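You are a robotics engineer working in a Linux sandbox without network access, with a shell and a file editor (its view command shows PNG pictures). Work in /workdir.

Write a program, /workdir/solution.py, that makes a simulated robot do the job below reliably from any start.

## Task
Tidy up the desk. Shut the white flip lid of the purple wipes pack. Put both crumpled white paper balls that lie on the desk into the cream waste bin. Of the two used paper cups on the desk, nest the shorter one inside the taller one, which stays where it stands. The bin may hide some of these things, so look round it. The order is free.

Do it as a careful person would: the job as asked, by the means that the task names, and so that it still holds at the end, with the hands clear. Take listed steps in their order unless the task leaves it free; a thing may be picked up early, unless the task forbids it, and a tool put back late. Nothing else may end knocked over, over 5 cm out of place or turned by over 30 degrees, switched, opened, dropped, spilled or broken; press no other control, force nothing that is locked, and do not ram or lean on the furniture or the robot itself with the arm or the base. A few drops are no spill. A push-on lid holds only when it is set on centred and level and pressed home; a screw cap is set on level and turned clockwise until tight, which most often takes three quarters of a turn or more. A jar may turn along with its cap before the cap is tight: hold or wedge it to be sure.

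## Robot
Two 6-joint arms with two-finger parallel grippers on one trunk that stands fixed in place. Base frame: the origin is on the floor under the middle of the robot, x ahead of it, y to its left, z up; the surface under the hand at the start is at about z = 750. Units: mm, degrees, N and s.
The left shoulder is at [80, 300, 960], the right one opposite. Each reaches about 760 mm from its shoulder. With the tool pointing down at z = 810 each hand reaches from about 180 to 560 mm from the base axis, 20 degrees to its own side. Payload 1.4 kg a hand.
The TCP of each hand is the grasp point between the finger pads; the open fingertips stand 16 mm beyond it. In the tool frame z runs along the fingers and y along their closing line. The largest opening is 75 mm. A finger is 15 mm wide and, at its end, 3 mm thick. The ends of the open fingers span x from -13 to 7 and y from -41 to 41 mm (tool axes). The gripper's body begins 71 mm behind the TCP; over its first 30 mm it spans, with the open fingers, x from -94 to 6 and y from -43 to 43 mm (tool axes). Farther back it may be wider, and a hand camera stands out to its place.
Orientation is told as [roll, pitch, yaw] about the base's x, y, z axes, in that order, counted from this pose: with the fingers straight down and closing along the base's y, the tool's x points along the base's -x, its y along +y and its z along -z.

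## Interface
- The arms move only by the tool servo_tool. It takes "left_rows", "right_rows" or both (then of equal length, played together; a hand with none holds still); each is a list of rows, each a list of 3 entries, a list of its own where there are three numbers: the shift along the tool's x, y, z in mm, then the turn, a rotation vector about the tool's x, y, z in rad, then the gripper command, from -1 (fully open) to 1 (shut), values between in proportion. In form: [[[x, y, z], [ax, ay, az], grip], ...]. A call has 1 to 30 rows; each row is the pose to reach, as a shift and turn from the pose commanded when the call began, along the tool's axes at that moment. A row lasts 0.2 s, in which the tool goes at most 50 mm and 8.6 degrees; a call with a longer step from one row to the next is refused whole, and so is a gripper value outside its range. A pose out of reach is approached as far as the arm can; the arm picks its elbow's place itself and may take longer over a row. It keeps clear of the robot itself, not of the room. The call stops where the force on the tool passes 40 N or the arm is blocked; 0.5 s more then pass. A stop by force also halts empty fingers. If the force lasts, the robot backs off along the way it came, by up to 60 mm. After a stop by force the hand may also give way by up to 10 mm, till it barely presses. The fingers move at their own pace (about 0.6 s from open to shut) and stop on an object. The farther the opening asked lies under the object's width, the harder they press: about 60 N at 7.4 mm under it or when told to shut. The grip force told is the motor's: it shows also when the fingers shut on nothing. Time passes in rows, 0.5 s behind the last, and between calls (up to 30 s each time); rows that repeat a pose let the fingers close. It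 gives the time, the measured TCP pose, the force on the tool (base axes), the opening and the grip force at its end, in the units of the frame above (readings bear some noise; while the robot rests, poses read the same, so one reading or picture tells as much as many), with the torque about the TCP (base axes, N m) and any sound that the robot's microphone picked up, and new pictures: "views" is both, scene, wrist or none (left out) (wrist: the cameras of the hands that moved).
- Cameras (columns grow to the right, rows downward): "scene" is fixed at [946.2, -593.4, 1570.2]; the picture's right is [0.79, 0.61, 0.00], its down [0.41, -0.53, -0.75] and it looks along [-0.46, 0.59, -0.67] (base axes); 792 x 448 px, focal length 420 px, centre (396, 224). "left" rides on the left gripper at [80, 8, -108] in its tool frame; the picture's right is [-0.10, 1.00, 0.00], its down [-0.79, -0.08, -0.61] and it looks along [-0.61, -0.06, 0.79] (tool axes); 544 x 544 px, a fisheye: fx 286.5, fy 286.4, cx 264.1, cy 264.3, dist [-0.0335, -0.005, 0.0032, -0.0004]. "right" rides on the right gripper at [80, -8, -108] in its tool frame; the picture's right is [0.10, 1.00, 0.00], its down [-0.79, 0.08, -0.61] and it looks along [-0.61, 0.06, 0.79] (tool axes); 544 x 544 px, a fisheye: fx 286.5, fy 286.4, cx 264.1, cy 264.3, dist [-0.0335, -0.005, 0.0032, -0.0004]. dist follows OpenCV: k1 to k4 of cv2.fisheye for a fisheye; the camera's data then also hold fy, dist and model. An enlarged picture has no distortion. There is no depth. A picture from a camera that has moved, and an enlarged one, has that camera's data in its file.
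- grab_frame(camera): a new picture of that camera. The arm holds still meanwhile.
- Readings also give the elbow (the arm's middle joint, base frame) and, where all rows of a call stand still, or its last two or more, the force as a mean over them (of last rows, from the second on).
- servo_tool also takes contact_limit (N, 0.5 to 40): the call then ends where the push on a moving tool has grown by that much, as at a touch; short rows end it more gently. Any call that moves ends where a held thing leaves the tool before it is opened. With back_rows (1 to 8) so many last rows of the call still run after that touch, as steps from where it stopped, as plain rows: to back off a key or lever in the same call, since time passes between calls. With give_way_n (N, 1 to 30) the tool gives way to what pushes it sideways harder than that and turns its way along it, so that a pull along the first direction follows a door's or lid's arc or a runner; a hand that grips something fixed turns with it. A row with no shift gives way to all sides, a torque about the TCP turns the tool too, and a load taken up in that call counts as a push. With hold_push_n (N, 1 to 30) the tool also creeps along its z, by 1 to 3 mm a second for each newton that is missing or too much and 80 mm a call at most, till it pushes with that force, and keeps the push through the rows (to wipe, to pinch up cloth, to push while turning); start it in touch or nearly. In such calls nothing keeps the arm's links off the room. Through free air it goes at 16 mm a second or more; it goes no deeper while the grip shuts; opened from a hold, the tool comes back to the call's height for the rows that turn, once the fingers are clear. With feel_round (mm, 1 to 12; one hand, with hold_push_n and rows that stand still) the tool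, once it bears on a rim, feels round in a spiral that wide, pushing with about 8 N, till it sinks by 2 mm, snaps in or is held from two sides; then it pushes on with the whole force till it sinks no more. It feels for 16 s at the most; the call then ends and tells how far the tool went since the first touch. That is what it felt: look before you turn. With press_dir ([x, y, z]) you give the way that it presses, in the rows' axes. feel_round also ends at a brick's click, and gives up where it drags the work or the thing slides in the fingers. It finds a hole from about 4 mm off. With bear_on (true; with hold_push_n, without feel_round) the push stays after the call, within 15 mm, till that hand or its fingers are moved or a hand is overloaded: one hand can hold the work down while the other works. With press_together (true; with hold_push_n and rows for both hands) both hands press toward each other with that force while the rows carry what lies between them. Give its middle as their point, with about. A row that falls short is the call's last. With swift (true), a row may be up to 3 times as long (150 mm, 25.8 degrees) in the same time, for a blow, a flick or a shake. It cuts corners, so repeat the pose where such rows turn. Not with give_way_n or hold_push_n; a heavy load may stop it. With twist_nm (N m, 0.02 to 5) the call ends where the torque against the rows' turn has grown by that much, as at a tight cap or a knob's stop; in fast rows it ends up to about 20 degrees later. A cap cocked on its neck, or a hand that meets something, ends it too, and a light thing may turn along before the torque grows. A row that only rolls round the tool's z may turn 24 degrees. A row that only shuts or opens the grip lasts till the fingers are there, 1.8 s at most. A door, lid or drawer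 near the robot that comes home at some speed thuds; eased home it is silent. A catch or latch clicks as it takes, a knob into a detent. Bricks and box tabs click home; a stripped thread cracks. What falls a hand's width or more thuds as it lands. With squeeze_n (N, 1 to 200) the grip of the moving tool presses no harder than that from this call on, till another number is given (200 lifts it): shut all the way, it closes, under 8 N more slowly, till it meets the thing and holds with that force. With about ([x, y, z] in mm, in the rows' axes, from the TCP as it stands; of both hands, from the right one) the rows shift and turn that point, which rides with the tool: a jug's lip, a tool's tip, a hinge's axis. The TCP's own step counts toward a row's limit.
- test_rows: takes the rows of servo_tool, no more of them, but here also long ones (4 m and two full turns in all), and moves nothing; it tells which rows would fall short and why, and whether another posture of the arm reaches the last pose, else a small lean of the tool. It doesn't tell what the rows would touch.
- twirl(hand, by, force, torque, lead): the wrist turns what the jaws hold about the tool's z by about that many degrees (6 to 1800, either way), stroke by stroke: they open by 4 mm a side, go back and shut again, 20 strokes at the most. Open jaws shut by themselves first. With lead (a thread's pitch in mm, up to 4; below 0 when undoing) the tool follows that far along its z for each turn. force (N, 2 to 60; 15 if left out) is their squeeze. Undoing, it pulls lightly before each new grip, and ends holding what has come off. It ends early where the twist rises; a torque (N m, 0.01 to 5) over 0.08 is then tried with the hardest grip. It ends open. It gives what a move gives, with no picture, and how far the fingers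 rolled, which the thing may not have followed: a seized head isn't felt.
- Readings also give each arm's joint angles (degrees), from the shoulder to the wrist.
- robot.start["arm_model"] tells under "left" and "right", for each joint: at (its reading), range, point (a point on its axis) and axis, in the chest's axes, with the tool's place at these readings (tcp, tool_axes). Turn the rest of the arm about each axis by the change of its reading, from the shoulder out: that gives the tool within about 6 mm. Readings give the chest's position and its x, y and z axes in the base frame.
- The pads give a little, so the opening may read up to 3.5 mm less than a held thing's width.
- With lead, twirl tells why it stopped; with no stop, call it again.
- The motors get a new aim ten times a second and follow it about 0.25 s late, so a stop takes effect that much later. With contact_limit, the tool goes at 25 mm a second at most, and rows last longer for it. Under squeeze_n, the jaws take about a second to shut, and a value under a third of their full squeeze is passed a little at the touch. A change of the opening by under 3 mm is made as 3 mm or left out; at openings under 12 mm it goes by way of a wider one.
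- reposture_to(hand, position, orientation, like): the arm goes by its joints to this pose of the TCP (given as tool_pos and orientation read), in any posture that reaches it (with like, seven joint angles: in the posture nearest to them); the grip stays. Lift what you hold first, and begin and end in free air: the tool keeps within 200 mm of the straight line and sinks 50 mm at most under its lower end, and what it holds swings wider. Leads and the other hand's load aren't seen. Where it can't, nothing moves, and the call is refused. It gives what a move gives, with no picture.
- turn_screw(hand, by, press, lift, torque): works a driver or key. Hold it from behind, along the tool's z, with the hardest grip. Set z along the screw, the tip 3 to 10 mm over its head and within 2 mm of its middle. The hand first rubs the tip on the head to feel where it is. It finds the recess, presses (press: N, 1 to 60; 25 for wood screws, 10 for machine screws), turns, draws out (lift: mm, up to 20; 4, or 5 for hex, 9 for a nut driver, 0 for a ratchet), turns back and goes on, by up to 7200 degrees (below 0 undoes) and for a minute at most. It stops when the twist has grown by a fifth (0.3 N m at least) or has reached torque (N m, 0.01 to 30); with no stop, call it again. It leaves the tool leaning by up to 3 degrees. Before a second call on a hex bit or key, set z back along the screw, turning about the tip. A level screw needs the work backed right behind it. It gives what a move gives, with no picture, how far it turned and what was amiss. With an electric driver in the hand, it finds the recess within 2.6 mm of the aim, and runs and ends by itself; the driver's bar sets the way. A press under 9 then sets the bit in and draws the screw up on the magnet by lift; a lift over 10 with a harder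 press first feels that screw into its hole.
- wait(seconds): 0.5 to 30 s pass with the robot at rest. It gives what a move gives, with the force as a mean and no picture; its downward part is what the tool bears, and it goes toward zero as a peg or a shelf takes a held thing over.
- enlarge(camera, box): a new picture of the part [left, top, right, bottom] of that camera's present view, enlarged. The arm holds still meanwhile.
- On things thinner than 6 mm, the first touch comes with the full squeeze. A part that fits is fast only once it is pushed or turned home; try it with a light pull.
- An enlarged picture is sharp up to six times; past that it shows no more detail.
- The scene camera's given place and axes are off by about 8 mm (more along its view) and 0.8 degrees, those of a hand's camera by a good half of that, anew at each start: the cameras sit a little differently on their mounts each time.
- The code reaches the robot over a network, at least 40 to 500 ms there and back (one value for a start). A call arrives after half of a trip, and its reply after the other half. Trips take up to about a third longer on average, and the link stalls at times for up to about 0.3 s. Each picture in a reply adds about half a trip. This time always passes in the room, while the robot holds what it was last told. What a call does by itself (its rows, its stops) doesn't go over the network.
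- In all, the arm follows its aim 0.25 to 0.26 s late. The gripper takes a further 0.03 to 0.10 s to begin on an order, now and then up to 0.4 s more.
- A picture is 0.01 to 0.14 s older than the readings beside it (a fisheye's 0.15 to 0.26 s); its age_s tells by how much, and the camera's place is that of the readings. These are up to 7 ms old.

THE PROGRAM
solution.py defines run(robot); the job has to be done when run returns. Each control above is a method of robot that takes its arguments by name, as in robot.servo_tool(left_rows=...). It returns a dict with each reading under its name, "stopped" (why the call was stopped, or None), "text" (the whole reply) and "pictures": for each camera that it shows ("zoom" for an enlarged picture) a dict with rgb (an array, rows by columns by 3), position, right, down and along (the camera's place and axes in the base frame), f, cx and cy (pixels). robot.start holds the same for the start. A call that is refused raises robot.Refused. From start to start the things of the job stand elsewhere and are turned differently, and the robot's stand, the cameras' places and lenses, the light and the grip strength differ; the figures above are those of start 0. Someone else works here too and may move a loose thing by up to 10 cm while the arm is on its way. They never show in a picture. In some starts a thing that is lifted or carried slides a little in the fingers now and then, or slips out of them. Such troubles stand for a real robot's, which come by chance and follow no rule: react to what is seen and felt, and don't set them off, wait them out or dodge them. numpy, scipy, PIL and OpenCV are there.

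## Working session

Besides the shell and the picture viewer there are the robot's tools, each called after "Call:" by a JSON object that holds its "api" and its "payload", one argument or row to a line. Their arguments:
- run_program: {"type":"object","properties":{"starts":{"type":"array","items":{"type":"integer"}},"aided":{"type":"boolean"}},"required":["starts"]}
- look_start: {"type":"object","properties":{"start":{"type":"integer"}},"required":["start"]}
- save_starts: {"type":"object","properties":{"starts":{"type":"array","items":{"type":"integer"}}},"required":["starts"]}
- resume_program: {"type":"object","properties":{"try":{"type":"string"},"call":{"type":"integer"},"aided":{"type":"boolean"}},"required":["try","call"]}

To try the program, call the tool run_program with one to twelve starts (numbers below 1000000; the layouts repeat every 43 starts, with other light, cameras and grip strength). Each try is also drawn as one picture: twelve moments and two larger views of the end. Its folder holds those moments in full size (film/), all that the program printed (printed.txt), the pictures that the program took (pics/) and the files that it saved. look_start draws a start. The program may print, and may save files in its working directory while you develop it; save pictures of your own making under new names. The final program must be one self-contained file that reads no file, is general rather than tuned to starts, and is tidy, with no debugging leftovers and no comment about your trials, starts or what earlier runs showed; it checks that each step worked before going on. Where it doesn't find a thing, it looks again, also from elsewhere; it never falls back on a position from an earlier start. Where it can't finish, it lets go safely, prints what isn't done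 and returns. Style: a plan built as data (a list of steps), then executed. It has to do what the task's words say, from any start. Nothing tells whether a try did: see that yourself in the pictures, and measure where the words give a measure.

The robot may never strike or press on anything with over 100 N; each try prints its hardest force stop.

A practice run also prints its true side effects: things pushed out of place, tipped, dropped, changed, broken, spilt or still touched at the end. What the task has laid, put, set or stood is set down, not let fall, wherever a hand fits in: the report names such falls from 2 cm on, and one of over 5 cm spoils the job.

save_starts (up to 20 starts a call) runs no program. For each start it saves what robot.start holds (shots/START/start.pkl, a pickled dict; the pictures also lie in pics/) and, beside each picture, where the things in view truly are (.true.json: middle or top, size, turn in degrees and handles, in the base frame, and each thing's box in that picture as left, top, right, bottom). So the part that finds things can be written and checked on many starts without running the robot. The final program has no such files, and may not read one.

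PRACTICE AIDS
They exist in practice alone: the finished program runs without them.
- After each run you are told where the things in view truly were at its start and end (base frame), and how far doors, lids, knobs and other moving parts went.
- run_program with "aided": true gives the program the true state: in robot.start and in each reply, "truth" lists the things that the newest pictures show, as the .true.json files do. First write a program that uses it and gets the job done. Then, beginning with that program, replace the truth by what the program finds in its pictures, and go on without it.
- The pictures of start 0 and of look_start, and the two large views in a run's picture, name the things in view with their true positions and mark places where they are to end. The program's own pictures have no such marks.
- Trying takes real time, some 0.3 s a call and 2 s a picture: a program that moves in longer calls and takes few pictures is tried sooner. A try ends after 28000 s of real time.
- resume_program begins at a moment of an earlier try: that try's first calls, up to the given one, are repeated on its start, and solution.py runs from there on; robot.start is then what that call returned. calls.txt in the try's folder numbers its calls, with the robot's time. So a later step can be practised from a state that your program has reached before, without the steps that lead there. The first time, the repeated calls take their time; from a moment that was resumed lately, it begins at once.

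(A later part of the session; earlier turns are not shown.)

Call:
{"api": "run_program", "payload": {
  "starts": [282375,58187,923809,761926,538490,508403,897694,988483]
}}

```text
start 282375: the program ran to its end; ended at 242 s after 149 calls; force stops 0; side effects: none; picture: runs/052_start282375/film.png
truly, at the start (base frame, mm): wipes lid middle [710.0, 154.0, 845.0], turned to 100.0 degrees (shut 0.0, open 150.0); paper ball middle [772.0, -348.0, 773.0]; waste bin middle [517.0, -76.0, 878.0], turned -180.0 degrees; paper ball middle [537.0, 155.0, 768.0]; used paper cup middle [578.0, -303.0, 799.0], turned 47.0 degrees; tall used paper cup middle [722.0, -215.0, 808.0], turned 121.0 degrees; wet wipe middle [710.0, 120.0, 799.0], its own corners [[642.0, 82.0, 798.0], [643.0, 153.0, 802.0], [778.0, 153.0, 802.0], [777.0, 82.0, 798.0]], 36% lying open; wet wipes pack middle [710.0, 120.0, 781.0], turned -90.0 degrees; charging plug middle [715.0, -519.0, 754.0], turned 90.0 degrees
truly, at the end (base frame, mm): wipes lid middle [710.0, 119.0, 816.0], turned to -0.0 degrees (shut 0.0, open 150.0); waste bin middle [517.0, -76.0, 878.0], turned -180.0 degrees; used paper cup middle [722.0, -215.0, 843.0], turned 76.0 degrees; tall used paper cup middle [722.0, -215.0, 808.0], turned 121.0 degrees
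truly, parts that move: wipes lid turns from 0 (shut) to 150 (open) degrees: 100 at the start, -0 to 100 on the way, -0 at the end; small notebook cover turns from 0 (shut) to 175 (open) degrees: -0 at the start, -0 to -0 on the way, -0 at the end; earbud case lid turns from 0 (shut) to 105 (open) degrees: -0 at the start, -0 to -0 on the way, -0 at the end; forward arrow key slides from 0 (shut) to 1 (open) mm: -0 at the start, -0 to -0 on the way, -0 at the end; down arrow key slides from 0 (shut) to 1 (open) mm: -0 at the start, -0 to -0 on the way, -0 at the end; up arrow key slides from 0 (shut) to 1 (open) mm: -0 at the start, -0 to -0 on the way, -0 at the end; end key slides from 0 (shut) to 1 (open) mm: -0 at the start, -0 to -0 on the way, -0 at the end; back arrow key slides from 0 (shut) to 1 (open) mm: -0 at the start, -0 to -0 on the way, -0 at the end
Could not put the other paper ball into the bin this time: there is too little room at a paper ball.
The desk is tidy.

start 58187: the program ran to its end; ended at 281 s after 166 calls; force stops 0; side effects: none; picture: runs/052_start58187/film.png
truly, at the start (base frame, mm): wipes lid middle [660.0, 154.0, 845.0], turned to 100.0 degrees (shut 0.0, open 150.0); paper ball middle [722.0, -348.0, 773.0]; waste bin middle [486.0, -162.0, 878.0], turned 51.0 degrees; paper ball middle [487.0, 155.0, 768.0]; used paper cup middle [445.0, -394.0, 799.0], turned -92.0 degrees; tall used paper cup middle [712.0, -169.0, 808.0], turned -94.0 degrees; binned tissue middle [480.0, -177.0, 765.0], its own corners [[491.0, -231.0, 796.0], [576.0, -185.0, 760.0], [459.0, -136.0, 786.0], [395.0, -177.0, 754.0]], 71% lying open; wet wipe middle [660.0, 120.0, 799.0], its own corners [[592.0, 82.0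, 798.0], [593.0, 153.0, 802.0], [728.0, 153.0, 802.0], [727.0, 82.0, 798.0]], 36% lying open; wet wipes pack middle [660.0, 120.0, 781.0], turned -90.0 degrees; charging plug middle [665.0, -519.0, 754.0], turned 90.0 degrees
truly, at the end (base frame, mm): wipes lid middle [662.0, 118.0, 816.0], turned to -0.0 degrees (shut 0.0, open 150.0); paper ball middle [445.0, -153.0, 781.0]; waste bin middle [500.0, -136.0, 878.0], turned 53.0 degrees; paper ball middle [494.0, -137.0, 772.0]; used paper cup middle [712.0, -169.0, 843.0], turned 19.0 degrees; tall used paper cup middle [711.0, -169.0, 808.0], turned -94.0 degrees; binned tissue middle [498.0, -151.0, 761.0], its own corners [[511.0, -200.0, 795.0], [591.0, -157.0, 762.0], [478.0, -110.0, 780.0], [410.0, -154.0, 756.0]], 75% lying open
truly, parts that move: wipes lid turns from 0 (shut) to 150 (open) degrees: 100 at the start, -0 to 100 on the way, -0 at the end; small notebook cover turns from 0 (shut) to 175 (open) degrees: -0 at the start, -0 to -0 on the way, -0 at the end; earbud case lid turns from 0 (shut) to 105 (open) degrees: -0 at the start, -0 to -0 on the way, -0 at the end; click pad slides from 0 (shut) to 1 (open) mm: -0 at the start, -0 to -0 on the way, -0 at the end; shift key slides from 0 (shut) to 1 (open) mm: -0 at the start, -0 to -0 on the way, -0 at the end; caps key slides from 0 (shut) to 1 (open) mm: -0 at the start, -0 to -0 on the way, -0 at the end; space key slides from 0 (shut) to 1 (open) mm: -0 at the start, -0 to -0 on the way, -0 at the end; letter n key slides from 0 (shut) to 1 (open) mm: -0 at the start, -0 to -0 on the way, -0 at the end
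Could not nest the short cup in the tall one this time: there is too little room at the cups.
Could not nest the short cup in the tall one this time: there is too little room at the cups.
The desk is tidy.

start 923809: the program ran to its end; ended at 341 s after 175 calls; force stops 0; side effects: none; picture: runs/052_start923809/film.png
truly, at the start (base frame, mm): wipes lid middle [610.0, 154.0, 845.0], turned to 100.0 degrees (shut 0.0, open 150.0); paper ball middle [672.0, -348.0, 773.0]; waste bin middle [434.0, -145.0, 878.0], turned 90.0 degrees; paper ball middle [437.0, 155.0, 768.0]; used paper cup middle [433.0, -425.0, 799.0], turned 121.0 degrees; tall used paper cup middle [631.0, -146.0, 808.0], turned -38.0 degrees; binned tissue middle [439.0, -161.0, 765.0], its own corners [[481.0, -195.0, 795.0], [518.0, -106.0, 760.0], [397.0, -142.0, 785.0], [372.0, -214.0, 754.0]], 71% lying open; wet wipe middle [610.0, 120.0, 799.0], its own corners [[542.0, 82.0, 798.0], [543.0, 153.0, 802.0], [678.0, 153.0, 802.0], [677.0, 82.0, 798.0]], 36% lying open; charging plug middle [615.0, -519.0, 754.0], turned 90.0 degrees; wet wipes pack middle [610.0, 120.0, 781.0], turned -90.0 degrees; discarded note middle [410.0, -113.0, 754.0], its own corners [[461.0, -128.0, 754.0], [425.0, -62.0, 754.0], [358.0, -98.0, 754.0], [395.0, -165.0, 754.0]], 100% lying open; drinking bottle middle [805.0, -435.0, 845.0], turned -90.0 degrees; bottle cap middle [805.0, -437.0, 940.0], turned -90.0 degrees; small notebook cover middle [813.0, 283.0, 754.0], turned to -0.0 degrees (shut 0.0, open 175.0); small notebook middle [813.0, 283.0, 752.0], turned 39.0 degrees
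truly, at the end (base frame, mm): wipes lid middle [610.0, 119.0, 816.0], turned to -0.0 degrees (shut 0.0, open 150.0); paper ball middle [383.0, -124.0, 778.0]; waste bin middle [417.0, -118.0, 878.0], turned 86.0 degrees; used paper cup middle [631.0, -146.0, 848.0], turned 174.0 degrees; tall used paper cup middle [631.0, -146.0, 808.0], turned -38.0 degrees; binned tissue middle [420.0, -131.0, 762.0], its own corners [[462.0, -170.0, 795.0], [503.0, -83.0, 763.0], [380.0, -102.0, 755.0], [350.0, -183.0, 754.0]], 74% lying open; discarded note middle [394.0, -83.0, 754.0], its own corners [[444.0, -102.0, 754.0], [414.0, -33.0, 754.0], [344.0, -64.0, 754.0], [375.0, -133.0, 754.0]], 100% lying open; charging plug middle [615.0, -519.0, 754.0], turned 90.0 degrees
truly, parts that move: wipes lid turns from 0 (shut) to 150 (open) degrees: 100 at the start, -0 to 100 on the way, -0 at the end; small notebook cover turns from 0 (shut) to 175 (open) degrees: -0 at the start, -0 to -0 on the way, -0 at the end; earbud case lid turns from 0 (shut) to 105 (open) degrees: -0 at the start, -0 to -0 on the way, -0 at the end; ctrl key slides from 0 (shut) to 1 (open) mm: -0 at the start, -0 to -0 on the way, -0 at the end; fn key slides from 0 (shut) to 1 (open) mm: -0 at the start, -0 to -0 on the way, -0 at the end; forward arrow key slides from 0 (shut) to 1 (open) mm: -0 at the start, -0 to -0 on the way, -0 at the end; down arrow key slides from 0 (shut) to 1 (open) mm: -0 at the start, -0 to -0 on the way, -0 at the end; up arrow key slides from 0 (shut) to 1 (open) mm: -0 at the start, -0 to -0 on the way, -0 at the end
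Could not nest the short cup in the tall one this time: there is too little room at the cups.
Could not nest the short cup in the tall one this time: there is too little room at the cups.
The desk is tidy.

start 761926: the program ran to its end; ended at 227 s after 138 calls; force stops 0; side effects: none; picture: runs/052_start761926/film.png
truly, at the start (base frame, mm): wipes lid middle [710.0, 204.0, 845.0], turned to 100.0 degrees (shut 0.0, open 150.0); paper ball middle [772.0, -298.0, 773.0]; waste bin middle [503.0, -56.0, 878.0], turned 67.0 degrees; paper ball middle [537.0, 205.0, 768.0]; used paper cup middle [535.0, -347.0, 799.0], turned -23.0 degrees; tall used paper cup middle [687.0, -276.0, 808.0], turned 22.0 degrees; wet wipe middle [710.0, 170.0, 799.0], its own corners [[642.0, 132.0, 798.0], [643.0, 203.0, 802.0], [778.0, 203.0, 802.0], [777.0, 132.0, 798.0]], 36% lying open; wet wipes pack middle [710.0, 170.0, 781.0], turned -90.0 degrees; charging plug middle [715.0, -469.0, 754.0], turned 90.0 degrees
truly, at the end (base frame, mm): wipes lid middle [710.0, 169.0, 816.0], turned to -0.0 degrees (shut 0.0, open 150.0); paper ball middle [742.0, -301.0, 776.0]; waste bin middle [503.0, -56.0, 878.0], turned 67.0 degrees; used paper cup middle [687.0, -276.0, 849.0], turned -14.0 degrees; tall used paper cup middle [687.0, -276.0, 808.0], turned 21.0 degrees
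truly, parts that move: wipes lid turns from 0 (shut) to 150 (open) degrees: 100 at the start, -0 to 100 on the way, -0 at the end; small notebook cover turns from 0 (shut) to 175 (open) degrees: -0 at the start, -0 to -0 on the way, -0 at the end; earbud case lid turns from 0 (shut) to 105 (open) degrees: -0 at the start, -0 to -0 on the way, -0 at the end; forward arrow key slides from 0 (shut) to 1 (open) mm: -0 at the start, -0 to -0 on the way, -0 at the end; ctrl key slides from 0 (shut) to 1 (open) mm: -0 at the start, -0 to -0 on the way, -0 at the end; fn key slides from 0 (shut) to 1 (open) mm: -0 at the start, -0 to -0 on the way, -0 at the end; click pad slides from 0 (shut) to 1 (open) mm: -0 at the start, -0 to -0 on the way, -0 at the end; lock key slides from 0 (shut) to 1 (open) mm: -0 at the start, -0 to -0 on the way, -0 at the end
Could not put the other paper ball into the bin this time: there is too little room at a paper ball.
Could not put the other paper ball into the bin this time: there is too little room at a paper ball.
Could not put the other paper ball into the bin this time: the right arm was held up: it lags behind.
Could not put the other paper ball into the bin this time: there is too little room at a paper ball.
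Could not put the other paper ball into the bin this time: there is too little room at a paper ball.
Could not put the other paper ball into the bin this time: there is too little room at a paper ball.
Could not put the other paper ball into the bin this time: there is too little room at a paper ball.
Could not put the other paper ball into the bin this time: there is too little room at a paper ball.
Could not put the other paper ball into the bin this time: there is too little room at a paper ball.
Not done: put the other paper ball into the bin.

start 538490: the program ran to its end; ended at 285 s after 191 calls; force stops 0; side effects: none; picture: runs/052_start538490/film.png
truly, at the start (base frame, mm): wipes lid middle [660.0, 154.0, 845.0], turned to 100.0 degrees (shut 0.0, open 150.0); paper ball middle [722.0, -348.0, 773.0]; waste bin middle [539.0, -101.0, 878.0], turned 177.0 degrees; paper ball middle [487.0, 155.0, 768.0]; used paper cup middle [455.0, -365.0, 799.0], turned 170.0 degrees; tall used paper cup middle [627.0, -309.0, 808.0], turned 34.0 degrees; discarded note middle [506.0, -123.0, 754.0], its own corners [[524.0, -73.0, 754.0], [455.0, -106.0, 754.0], [488.0, -174.0, 754.0], [557.0, -141.0, 754.0]], 100% lying open; wet wipe middle [660.0, 120.0, 799.0], its own corners [[592.0, 82.0, 798.0], [593.0, 153.0, 802.0], [728.0, 153.0, 802.0], [727.0, 82.0, 798.0]], 36% lying open; wet wipes pack middle [660.0, 120.0, 781.0], turned -90.0 degrees; charging plug middle [665.0, -519.0, 754.0], turned 90.0 degrees
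truly, at the end (base frame, mm): wipes lid middle [662.0, 118.0, 816.0], turned to -0.0 degrees (shut 0.0, open 150.0); paper ball middle [492.0, -142.0, 780.0]; waste bin middle [539.0, -101.0, 878.0], turned 177.0 degrees; paper ball middle [516.0, -96.0, 772.0]; used paper cup middle [627.0, -309.0, 848.0], turned -134.0 degrees; tall used paper cup middle [627.0, -309.0, 808.0], turned 34.0 degrees; discarded note middle [506.0, -129.0, 754.0], its own corners [[524.0, -78.0, 754.0], [456.0, -111.0, 754.0], [488.0, -180.0, 754.0], [557.0, -147.0, 754.0]], 100% lying open
truly, parts that move: wipes lid turns from 0 (shut) to 150 (open) degrees: 100 at the start, -0 to 100 on the way, -0 at the end; small notebook cover turns from 0 (shut) to 175 (open) degrees: -0 at the start, -0 to -0 on the way, -0 at the end; earbud case lid turns from 0 (shut) to 105 (open) degrees: -0 at the start, -0 to -0 on the way, -0 at the end; forward arrow key slides from 0 (shut) to 1 (open) mm: -0 at the start, -0 to -0 on the way, -0 at the end; down arrow key slides from 0 (shut) to 1 (open) mm: -0 at the start, -0 to -0 on the way, -0 at the end; end key slides from 0 (shut) to 1 (open) mm: -0 at the start, -0 to -0 on the way, -0 at the end; up arrow key slides from 0 (shut) to 1 (open) mm: -0 at the start, -0 to -0 on the way, -0 at the end; back arrow key slides from 0 (shut) to 1 (open) mm: -0 at the start, -0 to -0 on the way, -0 at the end
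Could not put the other paper ball into the bin this time: there is too little room at a paper ball.
The desk is tidy.

start 508403: the program ran to its end; ended at 216 s after 147 calls; force stops 0; side effects: none; picture: runs/052_start508403/film.png
truly, at the start (base frame, mm): wipes lid middle [660.0, 204.0, 845.0], turned to 100.0 degrees (shut 0.0, open 150.0); paper ball middle [722.0, -298.0, 773.0]; waste bin middle [445.0, -60.0, 878.0], turned 1.0 degrees; paper ball middle [487.0, 205.0, 768.0]; used paper cup middle [468.0, -278.0, 799.0], turned 88.0 degrees; tall used paper cup middle [661.0, -128.0, 808.0], turned 96.0 degrees; binned tissue middle [430.0, -65.0, 765.0], its own corners [[394.0, -108.0, 796.0], [485.0, -143.0, 760.0], [448.0, -22.0, 786.0], [375.0, 0.0, 754.0]], 71% lying open; wet wipe middle [660.0, 170.0, 799.0], its own corners [[592.0, 132.0, 798.0], [593.0, 203.0, 802.0], [728.0, 203.0, 802.0], [727.0, 132.0, 798.0]], 36% lying open; wet wipes pack middle [660.0, 170.0, 781.0], turned -90.0 degrees
truly, at the end (base frame, mm): wipes lid middle [662.0, 168.0, 816.0], turned to -0.0 degrees (shut 0.0, open 150.0); paper ball middle [396.0, -55.0, 783.0]; waste bin middle [445.0, -60.0, 878.0], turned 1.0 degrees; used paper cup middle [661.0, -129.0, 848.0], turned 106.0 degrees; tall used paper cup middle [661.0, -129.0, 808.0], turned 94.0 degrees; binned tissue middle [433.0, -65.0, 762.0], its own corners [[405.0, -106.0, 792.0], [485.0, -144.0, 768.0], [458.0, -19.0, 790.0], [375.0, 1.0, 754.0]], 76% lying open
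truly, parts that move: wipes lid turns from 0 (shut) to 150 (open) degrees: 100 at the start, -0 to 100 on the way, -0 at the end; small notebook cover turns from 0 (shut) to 175 (open) degrees: -0 at the start, -0 to -0 on the way, -0 at the end; earbud case lid turns from 0 (shut) to 105 (open) degrees: -0 at the start, -0 to -0 on the way, -0 at the end; ctrl key slides from 0 (shut) to 1 (open) mm: -0 at the start, -0 to -0 on the way, -0 at the end; fn key slides from 0 (shut) to 1 (open) mm: -0 at the start, -0 to -0 on the way, -0 at the end; forward arrow key slides from 0 (shut) to 1 (open) mm: -0 at the start, -0 to -0 on the way, -0 at the end; down arrow key slides from 0 (shut) to 1 (open) mm: -0 at the start, -0 to -0 on the way, -0 at the end; end key slides from 0 (shut) to 1 (open) mm: -0 at the start, -0 to -0 on the way, -0 at the end
The desk is tidy.

start 897694: the program ran to its end; ended at 207 s after 145 calls; force stops 0; side effects: none; picture: runs/052_start897694/film.png
truly, at the start (base frame, mm): wipes lid middle [660.0, 204.0, 845.0], turned to 100.0 degrees (shut 0.0, open 150.0); paper ball middle [722.0, -298.0, 773.0]; waste bin middle [464.0, -60.0, 878.0], turned -162.0 degrees; paper ball middle [487.0, 205.0, 768.0]; used paper cup middle [496.0, -407.0, 799.0], turned 36.0 degrees; tall used paper cup middle [704.0, -175.0, 808.0], turned 59.0 degrees; binned tissue middle [477.0, -50.0, 765.0], its own corners [[497.0, 0.0, 795.0], [402.0, 8.0, 760.0], [472.0, -97.0, 786.0], [549.0, -97.0, 754.0]], 72% lying open; wet wipe middle [660.0, 170.0, 799.0], its own corners [[592.0, 132.0, 798.0], [593.0, 203.0, 802.0], [728.0, 203.0, 802.0], [727.0, 132.0, 798.0]], 36% lying open; wet wipes pack middle [660.0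, 170.0, 781.0], turned -90.0 degrees; charging plug middle [665.0, -469.0, 754.0], turned 90.0 degrees
truly, at the end (base frame, mm): wipes lid middle [664.0, 168.0, 816.0], turned to -0.0 degrees (shut 0.0, open 150.0); paper ball middle [411.0, -74.0, 783.0]; waste bin middle [464.0, -60.0, 878.0], turned -162.0 degrees; used paper cup middle [703.0, -176.0, 843.0], turned 101.0 degrees; tall used paper cup middle [703.0, -176.0, 808.0], turned 55.0 degrees
truly, parts that move: wipes lid turns from 0 (shut) to 150 (open) degrees: 100 at the start, -0 to 100 on the way, -0 at the end; small notebook cover turns from 0 (shut) to 175 (open) degrees: -0 at the start, -0 to -0 on the way, -0 at the end; earbud case lid turns from 0 (shut) to 105 (open) degrees: -0 at the start, -0 to -0 on the way, -0 at the end; second shift key slides from 0 (shut) to 1 (open) mm: -0 at the start, -0 to -0 on the way, -0 at the end; enter key slides from 0 (shut) to 1 (open) mm: -0 at the start, -0 to -0 on the way, -0 at the end; click pad slides from 0 (shut) to 1 (open) mm: -0 at the start, -0 to -0 on the way, -0 at the end; shift key slides from 0 (shut) to 1 (open) mm: -0 at the start, -0 to -0 on the way, -0 at the end; fn key slides from 0 (shut) to 1 (open) mm: -0 at the start, -0 to -0 on the way, -0 at the end
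The desk is tidy.

start 988483: the program ran to its end; ended at 218 s after 151 calls; force stops 0; side effects: none; picture: runs/052_start988483/film.png
truly, at the start (base frame, mm): wipes lid middle [610.0, 154.0, 845.0], turned to 100.0 degrees (shut 0.0, open 150.0); paper ball middle [672.0, -348.0, 773.0]; waste bin middle [443.0, -122.0, 878.0], turned -97.0 degrees; paper ball middle [437.0, 155.0, 768.0]; used paper cup middle [405.0, -442.0, 799.0], turned -103.0 degrees; tall used paper cup middle [642.0, -189.0, 808.0], turned -131.0 degrees; binned tissue middle [440.0, -106.0, 765.0], its own corners [[402.0, -66.0, 795.0], [355.0, -150.0, 759.0], [480.0, -130.0, 786.0], [512.0, -61.0, 754.0]], 71% lying open; wet wipe middle [610.0, 120.0, 799.0], its own corners [[542.0, 82.0, 798.0], [543.0, 153.0, 802.0], [678.0, 153.0, 802.0], [677.0, 82.0, 798.0]], 36% lying open; wet wipes pack middle [610.0, 120.0, 781.0], turned -90.0 degrees; small notebook cover middle [813.0, 283.0, 754.0], turned to -0.0 degrees (shut 0.0, open 175.0); small notebook middle [813.0, 283.0, 752.0], turned 39.0 degrees
truly, at the end (base frame, mm): wipes lid middle [612.0, 118.0, 816.0], turned to -0.0 degrees (shut 0.0, open 150.0); waste bin middle [443.0, -122.0, 878.0], turned -97.0 degrees; paper ball middle [382.0, -94.0, 777.0]; used paper cup middle [642.0, -189.0, 849.0], turned 15.0 degrees; tall used paper cup middle [642.0, -189.0, 808.0], turned -131.0 degrees; binned tissue middle [441.0, -105.0, 763.0], its own corners [[401.0, -69.0, 778.0], [354.0, -148.0, 764.0], [483.0, -131.0, 786.0], [512.0, -60.0, 754.0]], 74% lying open
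truly, parts that move: wipes lid turns from 0 (shut) to 150 (open) degrees: 100 at the start, -0 to 100 on the way, -0 at the end; small notebook cover turns from 0 (shut) to 175 (open) degrees: -0 at the start, -0 to -0 on the way, -0 at the end; earbud case lid turns from 0 (shut) to 105 (open) degrees: -0 at the start, -0 to -0 on the way, -0 at the end; forward arrow key slides from 0 (shut) to 1 (open) mm: -0 at the start, -0 to -0 on the way, -0 at the end; down arrow key slides from 0 (shut) to 1 (open) mm: -0 at the start, -0 to -0 on the way, -0 at the end; end key slides from 0 (shut) to 1 (open) mm: -0 at the start, -0 to -0 on the way, -0 at the end; up arrow key slides from 0 (shut) to 1 (open) mm: -0 at the start, -0 to -0 on the way, -0 at the end; back arrow key slides from 0 (shut) to 1 (open) mm: -0 at the start, -0 to -0 on the way, -0 at the end
The desk is tidy.
```

```bash
cd /workdir; ls; ls runs/052_start761926; cat runs/052_start761926/out.txt | head -150
```

```text
__pycache__
dev
pics
runs
shots
solution.py
src
start0
calls.txt
film
film.png
out.txt
pics
printed.txt
solution.py
view00.pkl
view01.pkl
view02.pkl
view03.pkl
view04.pkl
view05.pkl
view06.pkl
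view07.pkl
view08.pkl
view09.pkl
view10.pkl
view11.pkl
view12.pkl
view13.pkl
view14.pkl
view15.pkl
view16.pkl
view17.pkl
view18.pkl
view19.pkl
view20.pkl
view21.pkl
view22.pkl
view23.pkl
view24.pkl
view25.pkl
view26.pkl
view27.pkl
view28.pkl
view29.pkl
view30.pkl
view31.pkl
view32.pkl
view33.pkl
== look over the desk
  anchor [0. 0. 0. 0. 0. 0.]
  anchor [0. 0. 0. 0. 0. 0.]
cups (array([ 541. , -348.3,  750. ]), 1.3, 0.71) (array([ 687.4, -275. ,  750. ]), 0.72, 1.21)
pack [722. 166. 750.] 4.0 0.65 [720. 171. 750.] 1.0 0.48
[view 0 survey]
[view 1 round]
[view 2 round]
[view 3 round]
[view 4 round]
survey [] ('Vessel', array([509.7, -55.8, 877.5])) ('Vessel', array([ 541. , -348.3,  799. ])) ('Vessel', array([ 694.1, -277.6,  807.5])) ('Pack', array([720., 171., 784.])) ('Ball', array([547.8, 205.8, 769.8])) ('Ball', array([ 778.6, -301. ,  772.4]))
== put a paper ball into the bin 12
ball grip left [547.8 205.8 769.8] 0 -9.0 5.0 0.0 19.0
ball grip left [547.8 205.8 769.8] -7 -9.0 5.0 0.0 24.68
ball grip left [547.8 205.8 769.8] -14 -9.0 9.0 0.0 33.93
ball grip right [547.8 205.8 769.8] -7 36.0 57.0 -15.0 15.15
ball grip right [547.8 205.8 769.8] -14 27.0 57.0 0.0 18.18
look left True [-0.1  0.7  0.1] [ 0.2 -0.3 -0.5  0.5  0.8 -2.7  0.3  0.3  0.6  7.6  0.5  0.7 -0.   0.8] [-11.1  63.   40.9  71.2  -0.4   0.5]
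[view 5 look]
paper [ 1 -3] 2349 0.99 [3.1 3.7] -0.87
[view 6 ball]
seen [0.3 1.  0. ] 18.99
[view 7 at]
gripped 26.7
[view 8 lifted]
drop -40.0 45.0 25.0 10.0 26.64
again 255.0 [509.2 -55.4 750. ] [-0.6  0.4 -0. ] 0.87
[view 9 again]
[view 10 dropped]
== look over the desk
cups (array([ 541. , -348.3,  750. ]), 1.3, 0.74) (array([ 687.4, -275. ,  750. ]), 0.74, 1.22)
pack [722. 166. 750.] 4.0 0.65 [720.5 170.5 750. ] 3.0 0.46
[view 11 survey]
survey [] ('Vessel', array([509.3, -55.4, 877.5])) ('Vessel', array([ 541. , -348.3,  799. ])) ('Vessel', array([ 694.1, -277.6,  807.5])) ('Pack', array([720.5, 170.5, 784. ])) ('Ball', array([ 778.6, -301. ,  772.4]))
== put the other paper ball into the bin 12
FAILED put the other paper ball into the bin there is too little room at a paper ball 
== shut the lid of the wipes pack 12
lid left -10.0 47.5 24.2
look left True [ 0.  -0.9 -0.5] [ 0.  -0.5 -0.4  0.4  0.9 -3.   0.4  0.4  0.5  6.7  0.3  0.5 -0.2  0.9] [ 2.1 50.4 62.8 19.5 -9.8 10.9]
[view 12 look]
lid seen [-2.5  0.   0. ] -3.0 0.48 [9. 9. 0.] -6.0 0.22
[view 13 lid]
[view 14 lid]
press 14 [ 0.4 -0.1  1. ] [12.  -1.9  6.8] [5.5, -0.3, 3.2] None False
press 26 [ 0.7 -0.1  1. ] [0.4 0.3 7.5] [5.7, -1.3, 3.1] None False
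press 40 [ 0.6 -0.1  1. ] [ 3.  -0.4  2.7] [-2.1, 1.3, 5.6] None False
press 55 [ 0.6 -0.1  1. ] [ 4.5 -3.1 -2.1] [5.1, -0.7, 5.6] None True
[view 15 lid]
== look over the desk
cups (array([ 541. , -348.3,  750. ]), 1.29, 0.73) (array([ 687.4, -275. ,  750. ]), 0.73, 1.22)
[view 16 survey]
survey [] ('Vessel', array([509.3, -55.4, 877.5])) ('Vessel', array([ 541. , -348.3,  799. ])) ('Vessel', array([ 694.1, -277.6,  807.5])) ('Pack', array([718. , 170.5, 784. ])) ('Ball', array([ 778.6, -301. ,  772.4]))
== nest the short cup in the tall one 12
nest plan left 38 -85.0 46.0 0.0 -inf -inf max -inf -inf
nest plan right 38 -5.0 64.0 0.0 30.45 86.06 max 96.61 87.36
nest plan right 33 -5.0 64.0 0.0 30.51 86.06 max 97.26 87.36
nest plan right 28 -5.0 64.0 0.0 30.64 86.06 max 97.61 87.36
nest plan right 22 -5.0 64.0 0.0 30.88 86.06 max 97.61 87.36
look right True [-1.5 -0.2  2.7] [-0.1 -0.1 -0.8 -4.9 -1.8  2.5  0.3  0.3  0.3  5.1 -0.1  0.6  0.   0. ] [ -6.7  24.4 146.8 -49.9   3.7  -3.3]
[view 17 look]
[view 18 cup]
cup 98.0 [ 540.2 -348.2  750.7] [-2.1 -0.1  0.7] [ 0.1 -1.5  0. ] 0.85
[view 19 cup]
cup 98.0 [ 539.5 -348.8  750.1] [ 0.3 -0.5 -0.5] [-0.  -0.4  0. ] 0.97
[view 20 cup]
cup 98.0 [ 539.6 -348.4  750.3] [0.5 0.3 0.2] [0.1 0.1 0. ] 0.99
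[view 21 cup]
cup 98.0 [ 538.9 -348.4  749.3] [-0.9  0.2 -1. ] [-0.2 -0.2  0. ] 0.92
off [-1.1  0.5 -1.2]
[view 22 held]
held 0.88 [ 2.8 -0.9  0.8] [-0.3  1.1  0. ] 1.04 61.8
placing 2.5 0.0 0 41.36 61.49
[view 23 held]
held 0.85 [ 0.8 -1.4  1.3] [-1.9  1.3 -0. ] 1.06 57.6
[view 24 cup]
cup 115.0 [ 692.9 -276.6  752.9] [-1.4  0.5  2.9] [ 0.5 -0.2  0. ] 0.75
[view 25 cup]
cup 115.0 [ 692.1 -277.6  752.7] [-0.6 -0.7 -0.2] [ 0.2 -0.   0. ] 0.88
  over [ 0.1  1.5 -1. ] 2.5 70.2
[view 26 cup]
cup 115.0 [ 691.6 -277.8  752.1] [-0.4 -0.2 -0.6] [0.1 0.1 0. ] 0.9
  over [-0.   1.7 -0. ] 2.5 71.72
[view 27 cup]
cup 115.0 [ 691.6 -280.8  752.1] [-0.3 -3.   0. ] [ 0.1 -0.3  0. ] 0.82
  over [-0.4  1.4 -0.6] 2.5 57.91
[view 28 cup]
cup 115.0 [ 691.6 -280.3  752. ] [-1.1  0.3 -0.2] [ 0.3 -1.2  0. ] 0.91
  over [-0.4 -0.2 -0.6] 2.5 45.4
[view 29 cup]
cup 115.0 [ 691.3 -280.4  752.7] [ 0.2 -0.   0.7] [ 0.3 -0.8  0. ] 0.83
[view 30 stack]
inner 153.72 0.84
[view 31 survey]
survey [] ('Vessel', array([509.3, -55.5, 877.5])) ('Vessel', array([ 690.5, -280.7,  828.7])) ('Pack', array([718. , 170.5, 784. ])) ('Ball', array([ 778.6, -301. ,  772.4]))
== put the other paper ball into the bin 12
ball grip right [ 778.6 -301.   772.4] 0 9.0 57.0 15.0 4.33
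ball grip right [ 778.6 -301.   772.4] 0 0.0 53.0 0.0 24.87
stroke -120.07 120 0 2.43 24.87 15.0 81.0 90.0
stroke -120.07 120 9 8.17 24.87 18.0 81.0 75.0
FAILED put the other paper ball into the bin there is too little room at a paper ball 
== put the other paper ball into the bin 8
ball grip right [ 778.6 -301.   772.4] 0 9.0 57.0 15.0 4.33
ball grip right [ 778.6 -301.   772.4] 0 0.0 53.0 0.0 24.87
stroke -120.07 120 0 2.43 24.87 15.0 81.0 90.0
stroke -120.07 120 9 8.17 24.87 18.0 81.0 75.0
stroke [array([ 761.4, -314.4,  820. ]), array([ 761.4, -314.4,  788. ]), array([ 730.9, -367.2,  788. ]), array([ 730.9, -367.2,  833. ])] 8.17
look right True [-2.6  0.4  0.6] [-0.1  0.6 -1.2 -4.9 -1.8  2.5  0.1  0.2  0.3  4.2 -0.6  1.1  0.1 -0.2] [-10.5  88.   39.5 -22.5  30.1  67.6]
[view 32 look]
FAILED put the other paper ball into the bin the right arm was held up: it lags behind 
== look over the desk
  anchor [ 0.1 -0.2  0.5  0.   0.   0. ]
[view 33 survey]
survey [] ('Vessel', array([509.5, -55.5, 877.5])) ('Vessel', array([ 690.5, -280.7,  828.7])) ('Pack', array([718. , 170.5, 784. ])) ('Ball', array([ 751.6, -302.8,  771.8]))
== put the other paper ball into the bin 8
ball grip right [ 751.6 -302.8  771.8] 0 0.0 57.0 15.0 7.06
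ball grip right [ 751.6 -302.8  771.8] 0 0.0 57.0 -15.0 11.32
FAILED put the other paper ball into the bin there is too little room at a paper ball 
== put the other paper ball into the bin 4
ball grip right [ 751.6 -302.8  771.8] 0 0.0 57.0 15.0 7.06
ball grip right [ 751.6 -302.8  771.8] 0 0.0 57.0 -15.0 11.32
FAILED put the other paper ball into the bin there is too little room at a paper ball 
== put the other paper ball into the bin 4
ball grip right [ 751.6 -302.8  771.8] 0 0.0 57.0 15.0 7.06
ball grip right [ 751.6 -302.8  771.8] 0 0.0 57.0 -15.0 11.32
FAILED put the other paper ball into the bin there is too little room at a paper ball 
== put the other paper ball into the bin 1
ball grip right [ 751.6 -302.8  771.8] 0 0.0 57.0 15.0 7.06
ball grip right [ 751.6 -302.8  771.8] 0 0.0 57.0 -15.0 11.32
FAILED put the other paper ball into the bin there is too little room at a paper ball 
== put the other paper ball into the bin 1
ball grip right [ 751.6 -302.8  771.8] 0 0.0 57.0 15.0 7.06
ball grip right [ 751.6 -302.8  771.8] 0 0.0 57.0 -15.0 11.32
FAILED put the other paper ball into the bin there is too little room at a paper ball 
== put the other paper ball into the bin 1
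ball grip right [ 751.6 -302.8  771.8] 0 0.0 57.0 15.0 7.06
ball grip right [ 751.6 -302.8  771.8] 0 0.0 57.0 -15.0 11.32
FAILED put the other paper ball into the bin there is too little room at a paper ball 
END ['put the other paper ball into the bin'] 23.1 255
```

```bash
cd /workdir; cat src/65_balls.py 2>/dev/null || ls src
```

```text
# ---------------------------------------------------------------- binning the balls

Grip = namedtuple("Grip", "score room arm thing axes depth")
Stroke = namedtuple("Stroke", "score room arm thing axes places")
BALL_SQUEEZE = 9.0
RUN_UP = 62.0
STROKE, STROKE_LIFT = 70.0, 32.0
AMPLE_ROOM = 12


def comfort(room):
    """What so much room is worth: the first millimetres count most."""
    return np.interp(room, [-1000, 13, 25], [-1000, 13, 17])


def best_grip(grips, least_room, what):
    grips = [grip for grip in grips if grip.room >= least_room]
    if not grips:
        raise Failed(f"there is too little room at {what}")
    return max(grips, key=lambda grip: grip.score)


def ball_grip(ball, axes, depth):
    """The TCP that puts the pads that far past the ball's middle."""
    return ball.middle + 5 * UP + depth * axes[..., 2]


def ball_grips(desk, arm, ball, shift=0.0):
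    """Grips on the ball, or on it as it would lie after a shift."""
    yaw, tilt, roll = grid(span(90, 9), np.arange(5, 75, 4), span(60, 15)).T
    axes = attitude(yaw, tilt, roll)
    for depth in (0, -7, -14):
        grip = ball_grip(ball, axes, depth) + shift
        rating = desk.room(arm, ball, opening=OPEN).rate(axes, grip, grip - RUN_UP * axes[..., 2])
        awry = 0.03 * np.abs(yaw - bearing(ball.middle - arm.base)) + 0.06 * tilt + 12 * np.abs(axes[:, 2, 1])
        score = comfort(rating) + 0.5 * depth - awry - 10 * sum(norm(old.middle - ball.middle) < 50 for old in desk.tried)
        best = score.argmax()
        note("ball grip", arm.side, ball.middle, depth, yaw[best], tilt[best], roll[best], rating[best]) if rating[best] > 0 else 0  #D
        yield Grip(score[best], rating[best], arm, ball, axes[best], depth)


def approach_ball(desk, grip, least_room):
    """Bring the hand before the ball.  Gives a grip that suits the ball as it shows from there."""
    arm = grip.arm
    arm.grip(OPEN)
    for _ in range(4):
        desk.room(arm).go(ball_grip(grip.thing, grip.axes, grip.depth - RUN_UP), grip.axes)
        view = desk.look(arm)
        ball = sight_ball(view, grip.thing)
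        keep("ball", view, ball or grip.thing)  #D
        if not ball:
            break
        desk.balls[desk.balls.index(grip.thing)] = ball
        places = [ball_grip(ball, grip.axes, grip.depth - short) for short in (RUN_UP - 15, 0)]
        room = desk.room(arm, ball).rate(grip.axes[None], *places)[0]
        note("seen", ball.middle - grip.thing.middle, room)  #D
        if room > min(grip.room - 6, 4) and norm(ball.middle - grip.thing.middle) < 15:
            return grip._replace(thing=ball)
        grip = best_grip(ball_grips(desk, arm, ball), min(least_room, 6), "a paper ball")
    desk.tried.append(grip.thing)
    raise Failed("a paper ball is not where it was")


def pick_ball(grip):
    arm, axes, ball = grip.arm, grip.axes, grip.thing
    for short in (RUN_UP - 15, 0):
        arm.move(arm.line(ball_grip(ball, axes, grip.depth - short), axes), pace=9, within=2.5)
    keep("at", arm.view(), ball)  #D
    arm.grip(0, rows=8, squeeze_n=BALL_SQUEEZE)
    note("gripped", arm.width)  #D
    arm.load = ball
    arm.move(arm.line(ball_grip(ball, axes, grip.depth - RUN_UP)), pace=10, within=8)
    keep("lifted", arm.view(), arm.load)  #D
    check_hold(arm)


def check_hold(arm):
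    arm.grip(0, rows=2)
    if arm.width < 6:
        arm.held = None
        raise Failed(f"the {arm.side} fingers are empty")


def plan_drop(desk, arm):
    """TCP places over the bin and in its mouth, and the tool's axes."""
    yaw, tilt, aside, sunk = grid(span(90, 10), np.arange(5, 65, 5), [0, 25, 50], [-10, 10, 30]).T
    axes, toward = attitude(yaw, tilt), bearing(desk.bin.foot - arm.base)
    inside = desk.bin.foot - aside[:, None] * heading(toward) + (BIN.height - sunk)[:, None] * UP
    above = inside + (sunk + 65)[:, None] * UP
    rating = desk.room(arm, opening=OPEN).rate(axes, inside, above)
    best = np.argmax(np.minimum(rating, 28) + 0.12 * sunk - 0.1 * aside - 0.1 * tilt - 0.03 * np.abs(yaw - toward))
    note("drop", yaw[best], tilt[best], aside[best], sunk[best], rating[best])  #D
    if rating[best] < 10:
        raise Failed("the bin is out of reach")
    return above[best], inside[best], axes[best]


def drop_ball(desk, arm):
    for _ in range(3):
        above, inside, axes = plan_drop(desk, arm)
        desk.room(arm).go(above, axes, within=8)
        planned, desk.bin = desk.bin, desk.find_again(arm, desk.bin)
        if norm(desk.bin.foot - planned.foot) < 10:
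            break
    else:
        raise Failed("the bin does not stay in its place")
    check_hold(arm)
    arm.move(arm.line(inside, axes), pace=12, within=8)
    arm.held = None
    arm.grip(OPEN, rows=6)
    keep("dropped", arm.view(), desk.bin)  #D
    desk.binned += 1
    arm.move(arm.line(above, axes), within=10)


def ball_touch(ball, axes):
    """The TCP that lays the fingertips on the ball's top, denting it a little."""
    return ball.middle + 13 * UP - axes @ FINGERTIP


def ball_strokes(desk, arm, ball):
    """Strokes of the shut fingers over the ball that roll it toward a place with room for a grip."""
    yaw, tilt, roll = grid(span(48, 3), np.arange(45, 85, 3), span(90, 15)).T
    room = desk.room(arm, ball, opening=0)
    for way in heading(span(80, 20) + bearing(arm.base - ball.middle)):
        for length in (40, 80, 120):
            if min(thing.gap(ball.middle + length * way) for thing in desk.things(ball)) < ball.radius + 12:
                break
            then = next(ball_grips(desk, arm, ball, length * way)).room
            for late in (0, 9) if then >= AMPLE_ROOM else ():
                axes = attitude(yaw, tilt, roll)
                start, end = ball_touch(ball, axes) + late * way, ball_touch(ball, axes) + STROKE * way
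                rating = room.rate(axes, start, start + STROKE_LIFT * UP, (start + end) / 2, end)
                best = np.argmax(comfort(rating) - 2 * np.abs(axes[:, 2, 1]))
                note("stroke", bearing(way), length, late, rating[best], then, yaw[best], tilt[best], roll[best])  #D
                score = comfort(rating[best]) + comfort(then) - 0.05 * length - 0.2 * late
                places = [start[best] + STROKE_LIFT * UP, start[best], end[best], end[best] + 45 * UP]
                yield Stroke(score, rating[best], arm, ball, axes[best], places)


def make_stroke(desk, stroke):
    """Take the shut fingers through the stroke's places, then see where everything is."""
    arm, axes, desk.surveyed = stroke.arm, stroke.axes, False
    note("stroke", stroke.places, stroke.room)  #D
    desk.tried.append(stroke.thing)
    arm.grip(0, rows=6, squeeze_n=15)
    desk.room(arm).go(stroke.places[0], axes)
    desk.look(arm)
    if stroke.thing is desk.bin:
        if norm(desk.find_again(arm, desk.bin).foot - desk.bin.foot) > 8:
            raise Failed("the bin has moved")
        desk.shoved = True
    for place, within in zip(stroke.places, (2.5, 2.5, 8, 8)):
        arm.move(arm.line(place, axes), pace=6, within=within)
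    desk.survey()


def for_each_ball(desk, ways):
    return [way for ball in desk.balls for arm in desk.arms for way in ways(desk, arm, ball)]


def free_ball(desk, least_room):
    """Where the fingers cannot get round a ball, roll it into the open, stroke by stroke."""
    for _ in range(7):
        if any(grip.room >= least_room for grip in for_each_ball(desk, ball_grips)):
            return
        strokes = [stroke for stroke in for_each_ball(desk, ball_strokes) if stroke.room >= least_room]
        if not strokes:
            return
        make_stroke(desk, max(strokes, key=lambda stroke: stroke.score))


def bin_ball(desk, least_room):
    if desk.nested or least_room < AMPLE_ROOM:  # else the short cup, which is still to go, may be all that is in the way
        free_ball(desk, least_room)
    if not desk.balls:
        raise Failed("a paper ball is not to be found")
    grip = best_grip(for_each_ball(desk, ball_grips), least_room, "a paper ball")
    desk.surveyed = False
    grip = approach_ball(desk, grip, least_room)
    with handling(desk, grip, ball_grip(grip.thing, grip.axes, grip.depth), -RUN_UP * grip.axes[:, 2]):
        pick_ball(grip)
        drop_ball(desk, grip.arm)
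    desk.balls.remove(grip.thing)


@contextmanager
def handling(desk, grip, place, lift):
    """If the step fails with its thing still in the hand, set that down where it was taken, or else where it is."""
    arm, desk.surveyed = grip.arm, False
    desk.tried.append(grip.thing)
    try:
        yield
    except Exception as trouble:
        note("trouble", trouble)  #D
        if arm.held:
            check_hold(arm)
            try:
                desk.room(arm).go(place + lift, grip.axes)
            except Failed:
                place = np.r_[arm.posture().tcp[:2], place[2]]
            arm.play(arm.line(place), pace=5, contact_limit=20)
            let_go(arm, grip.axes[:, 2] if isinstance(arm.held, Ball) else heading(bearing(grip.axes[:, 2])))
        raise


def let_go(arm, approach):
    """Open the fingers, and draw them back the way they came."""
    arm.held = None
    arm.grip(OPEN, rows=6)
    arm.move(arm.line(arm.posture().tcp - 55 * approach), pace=6, within=8)
```

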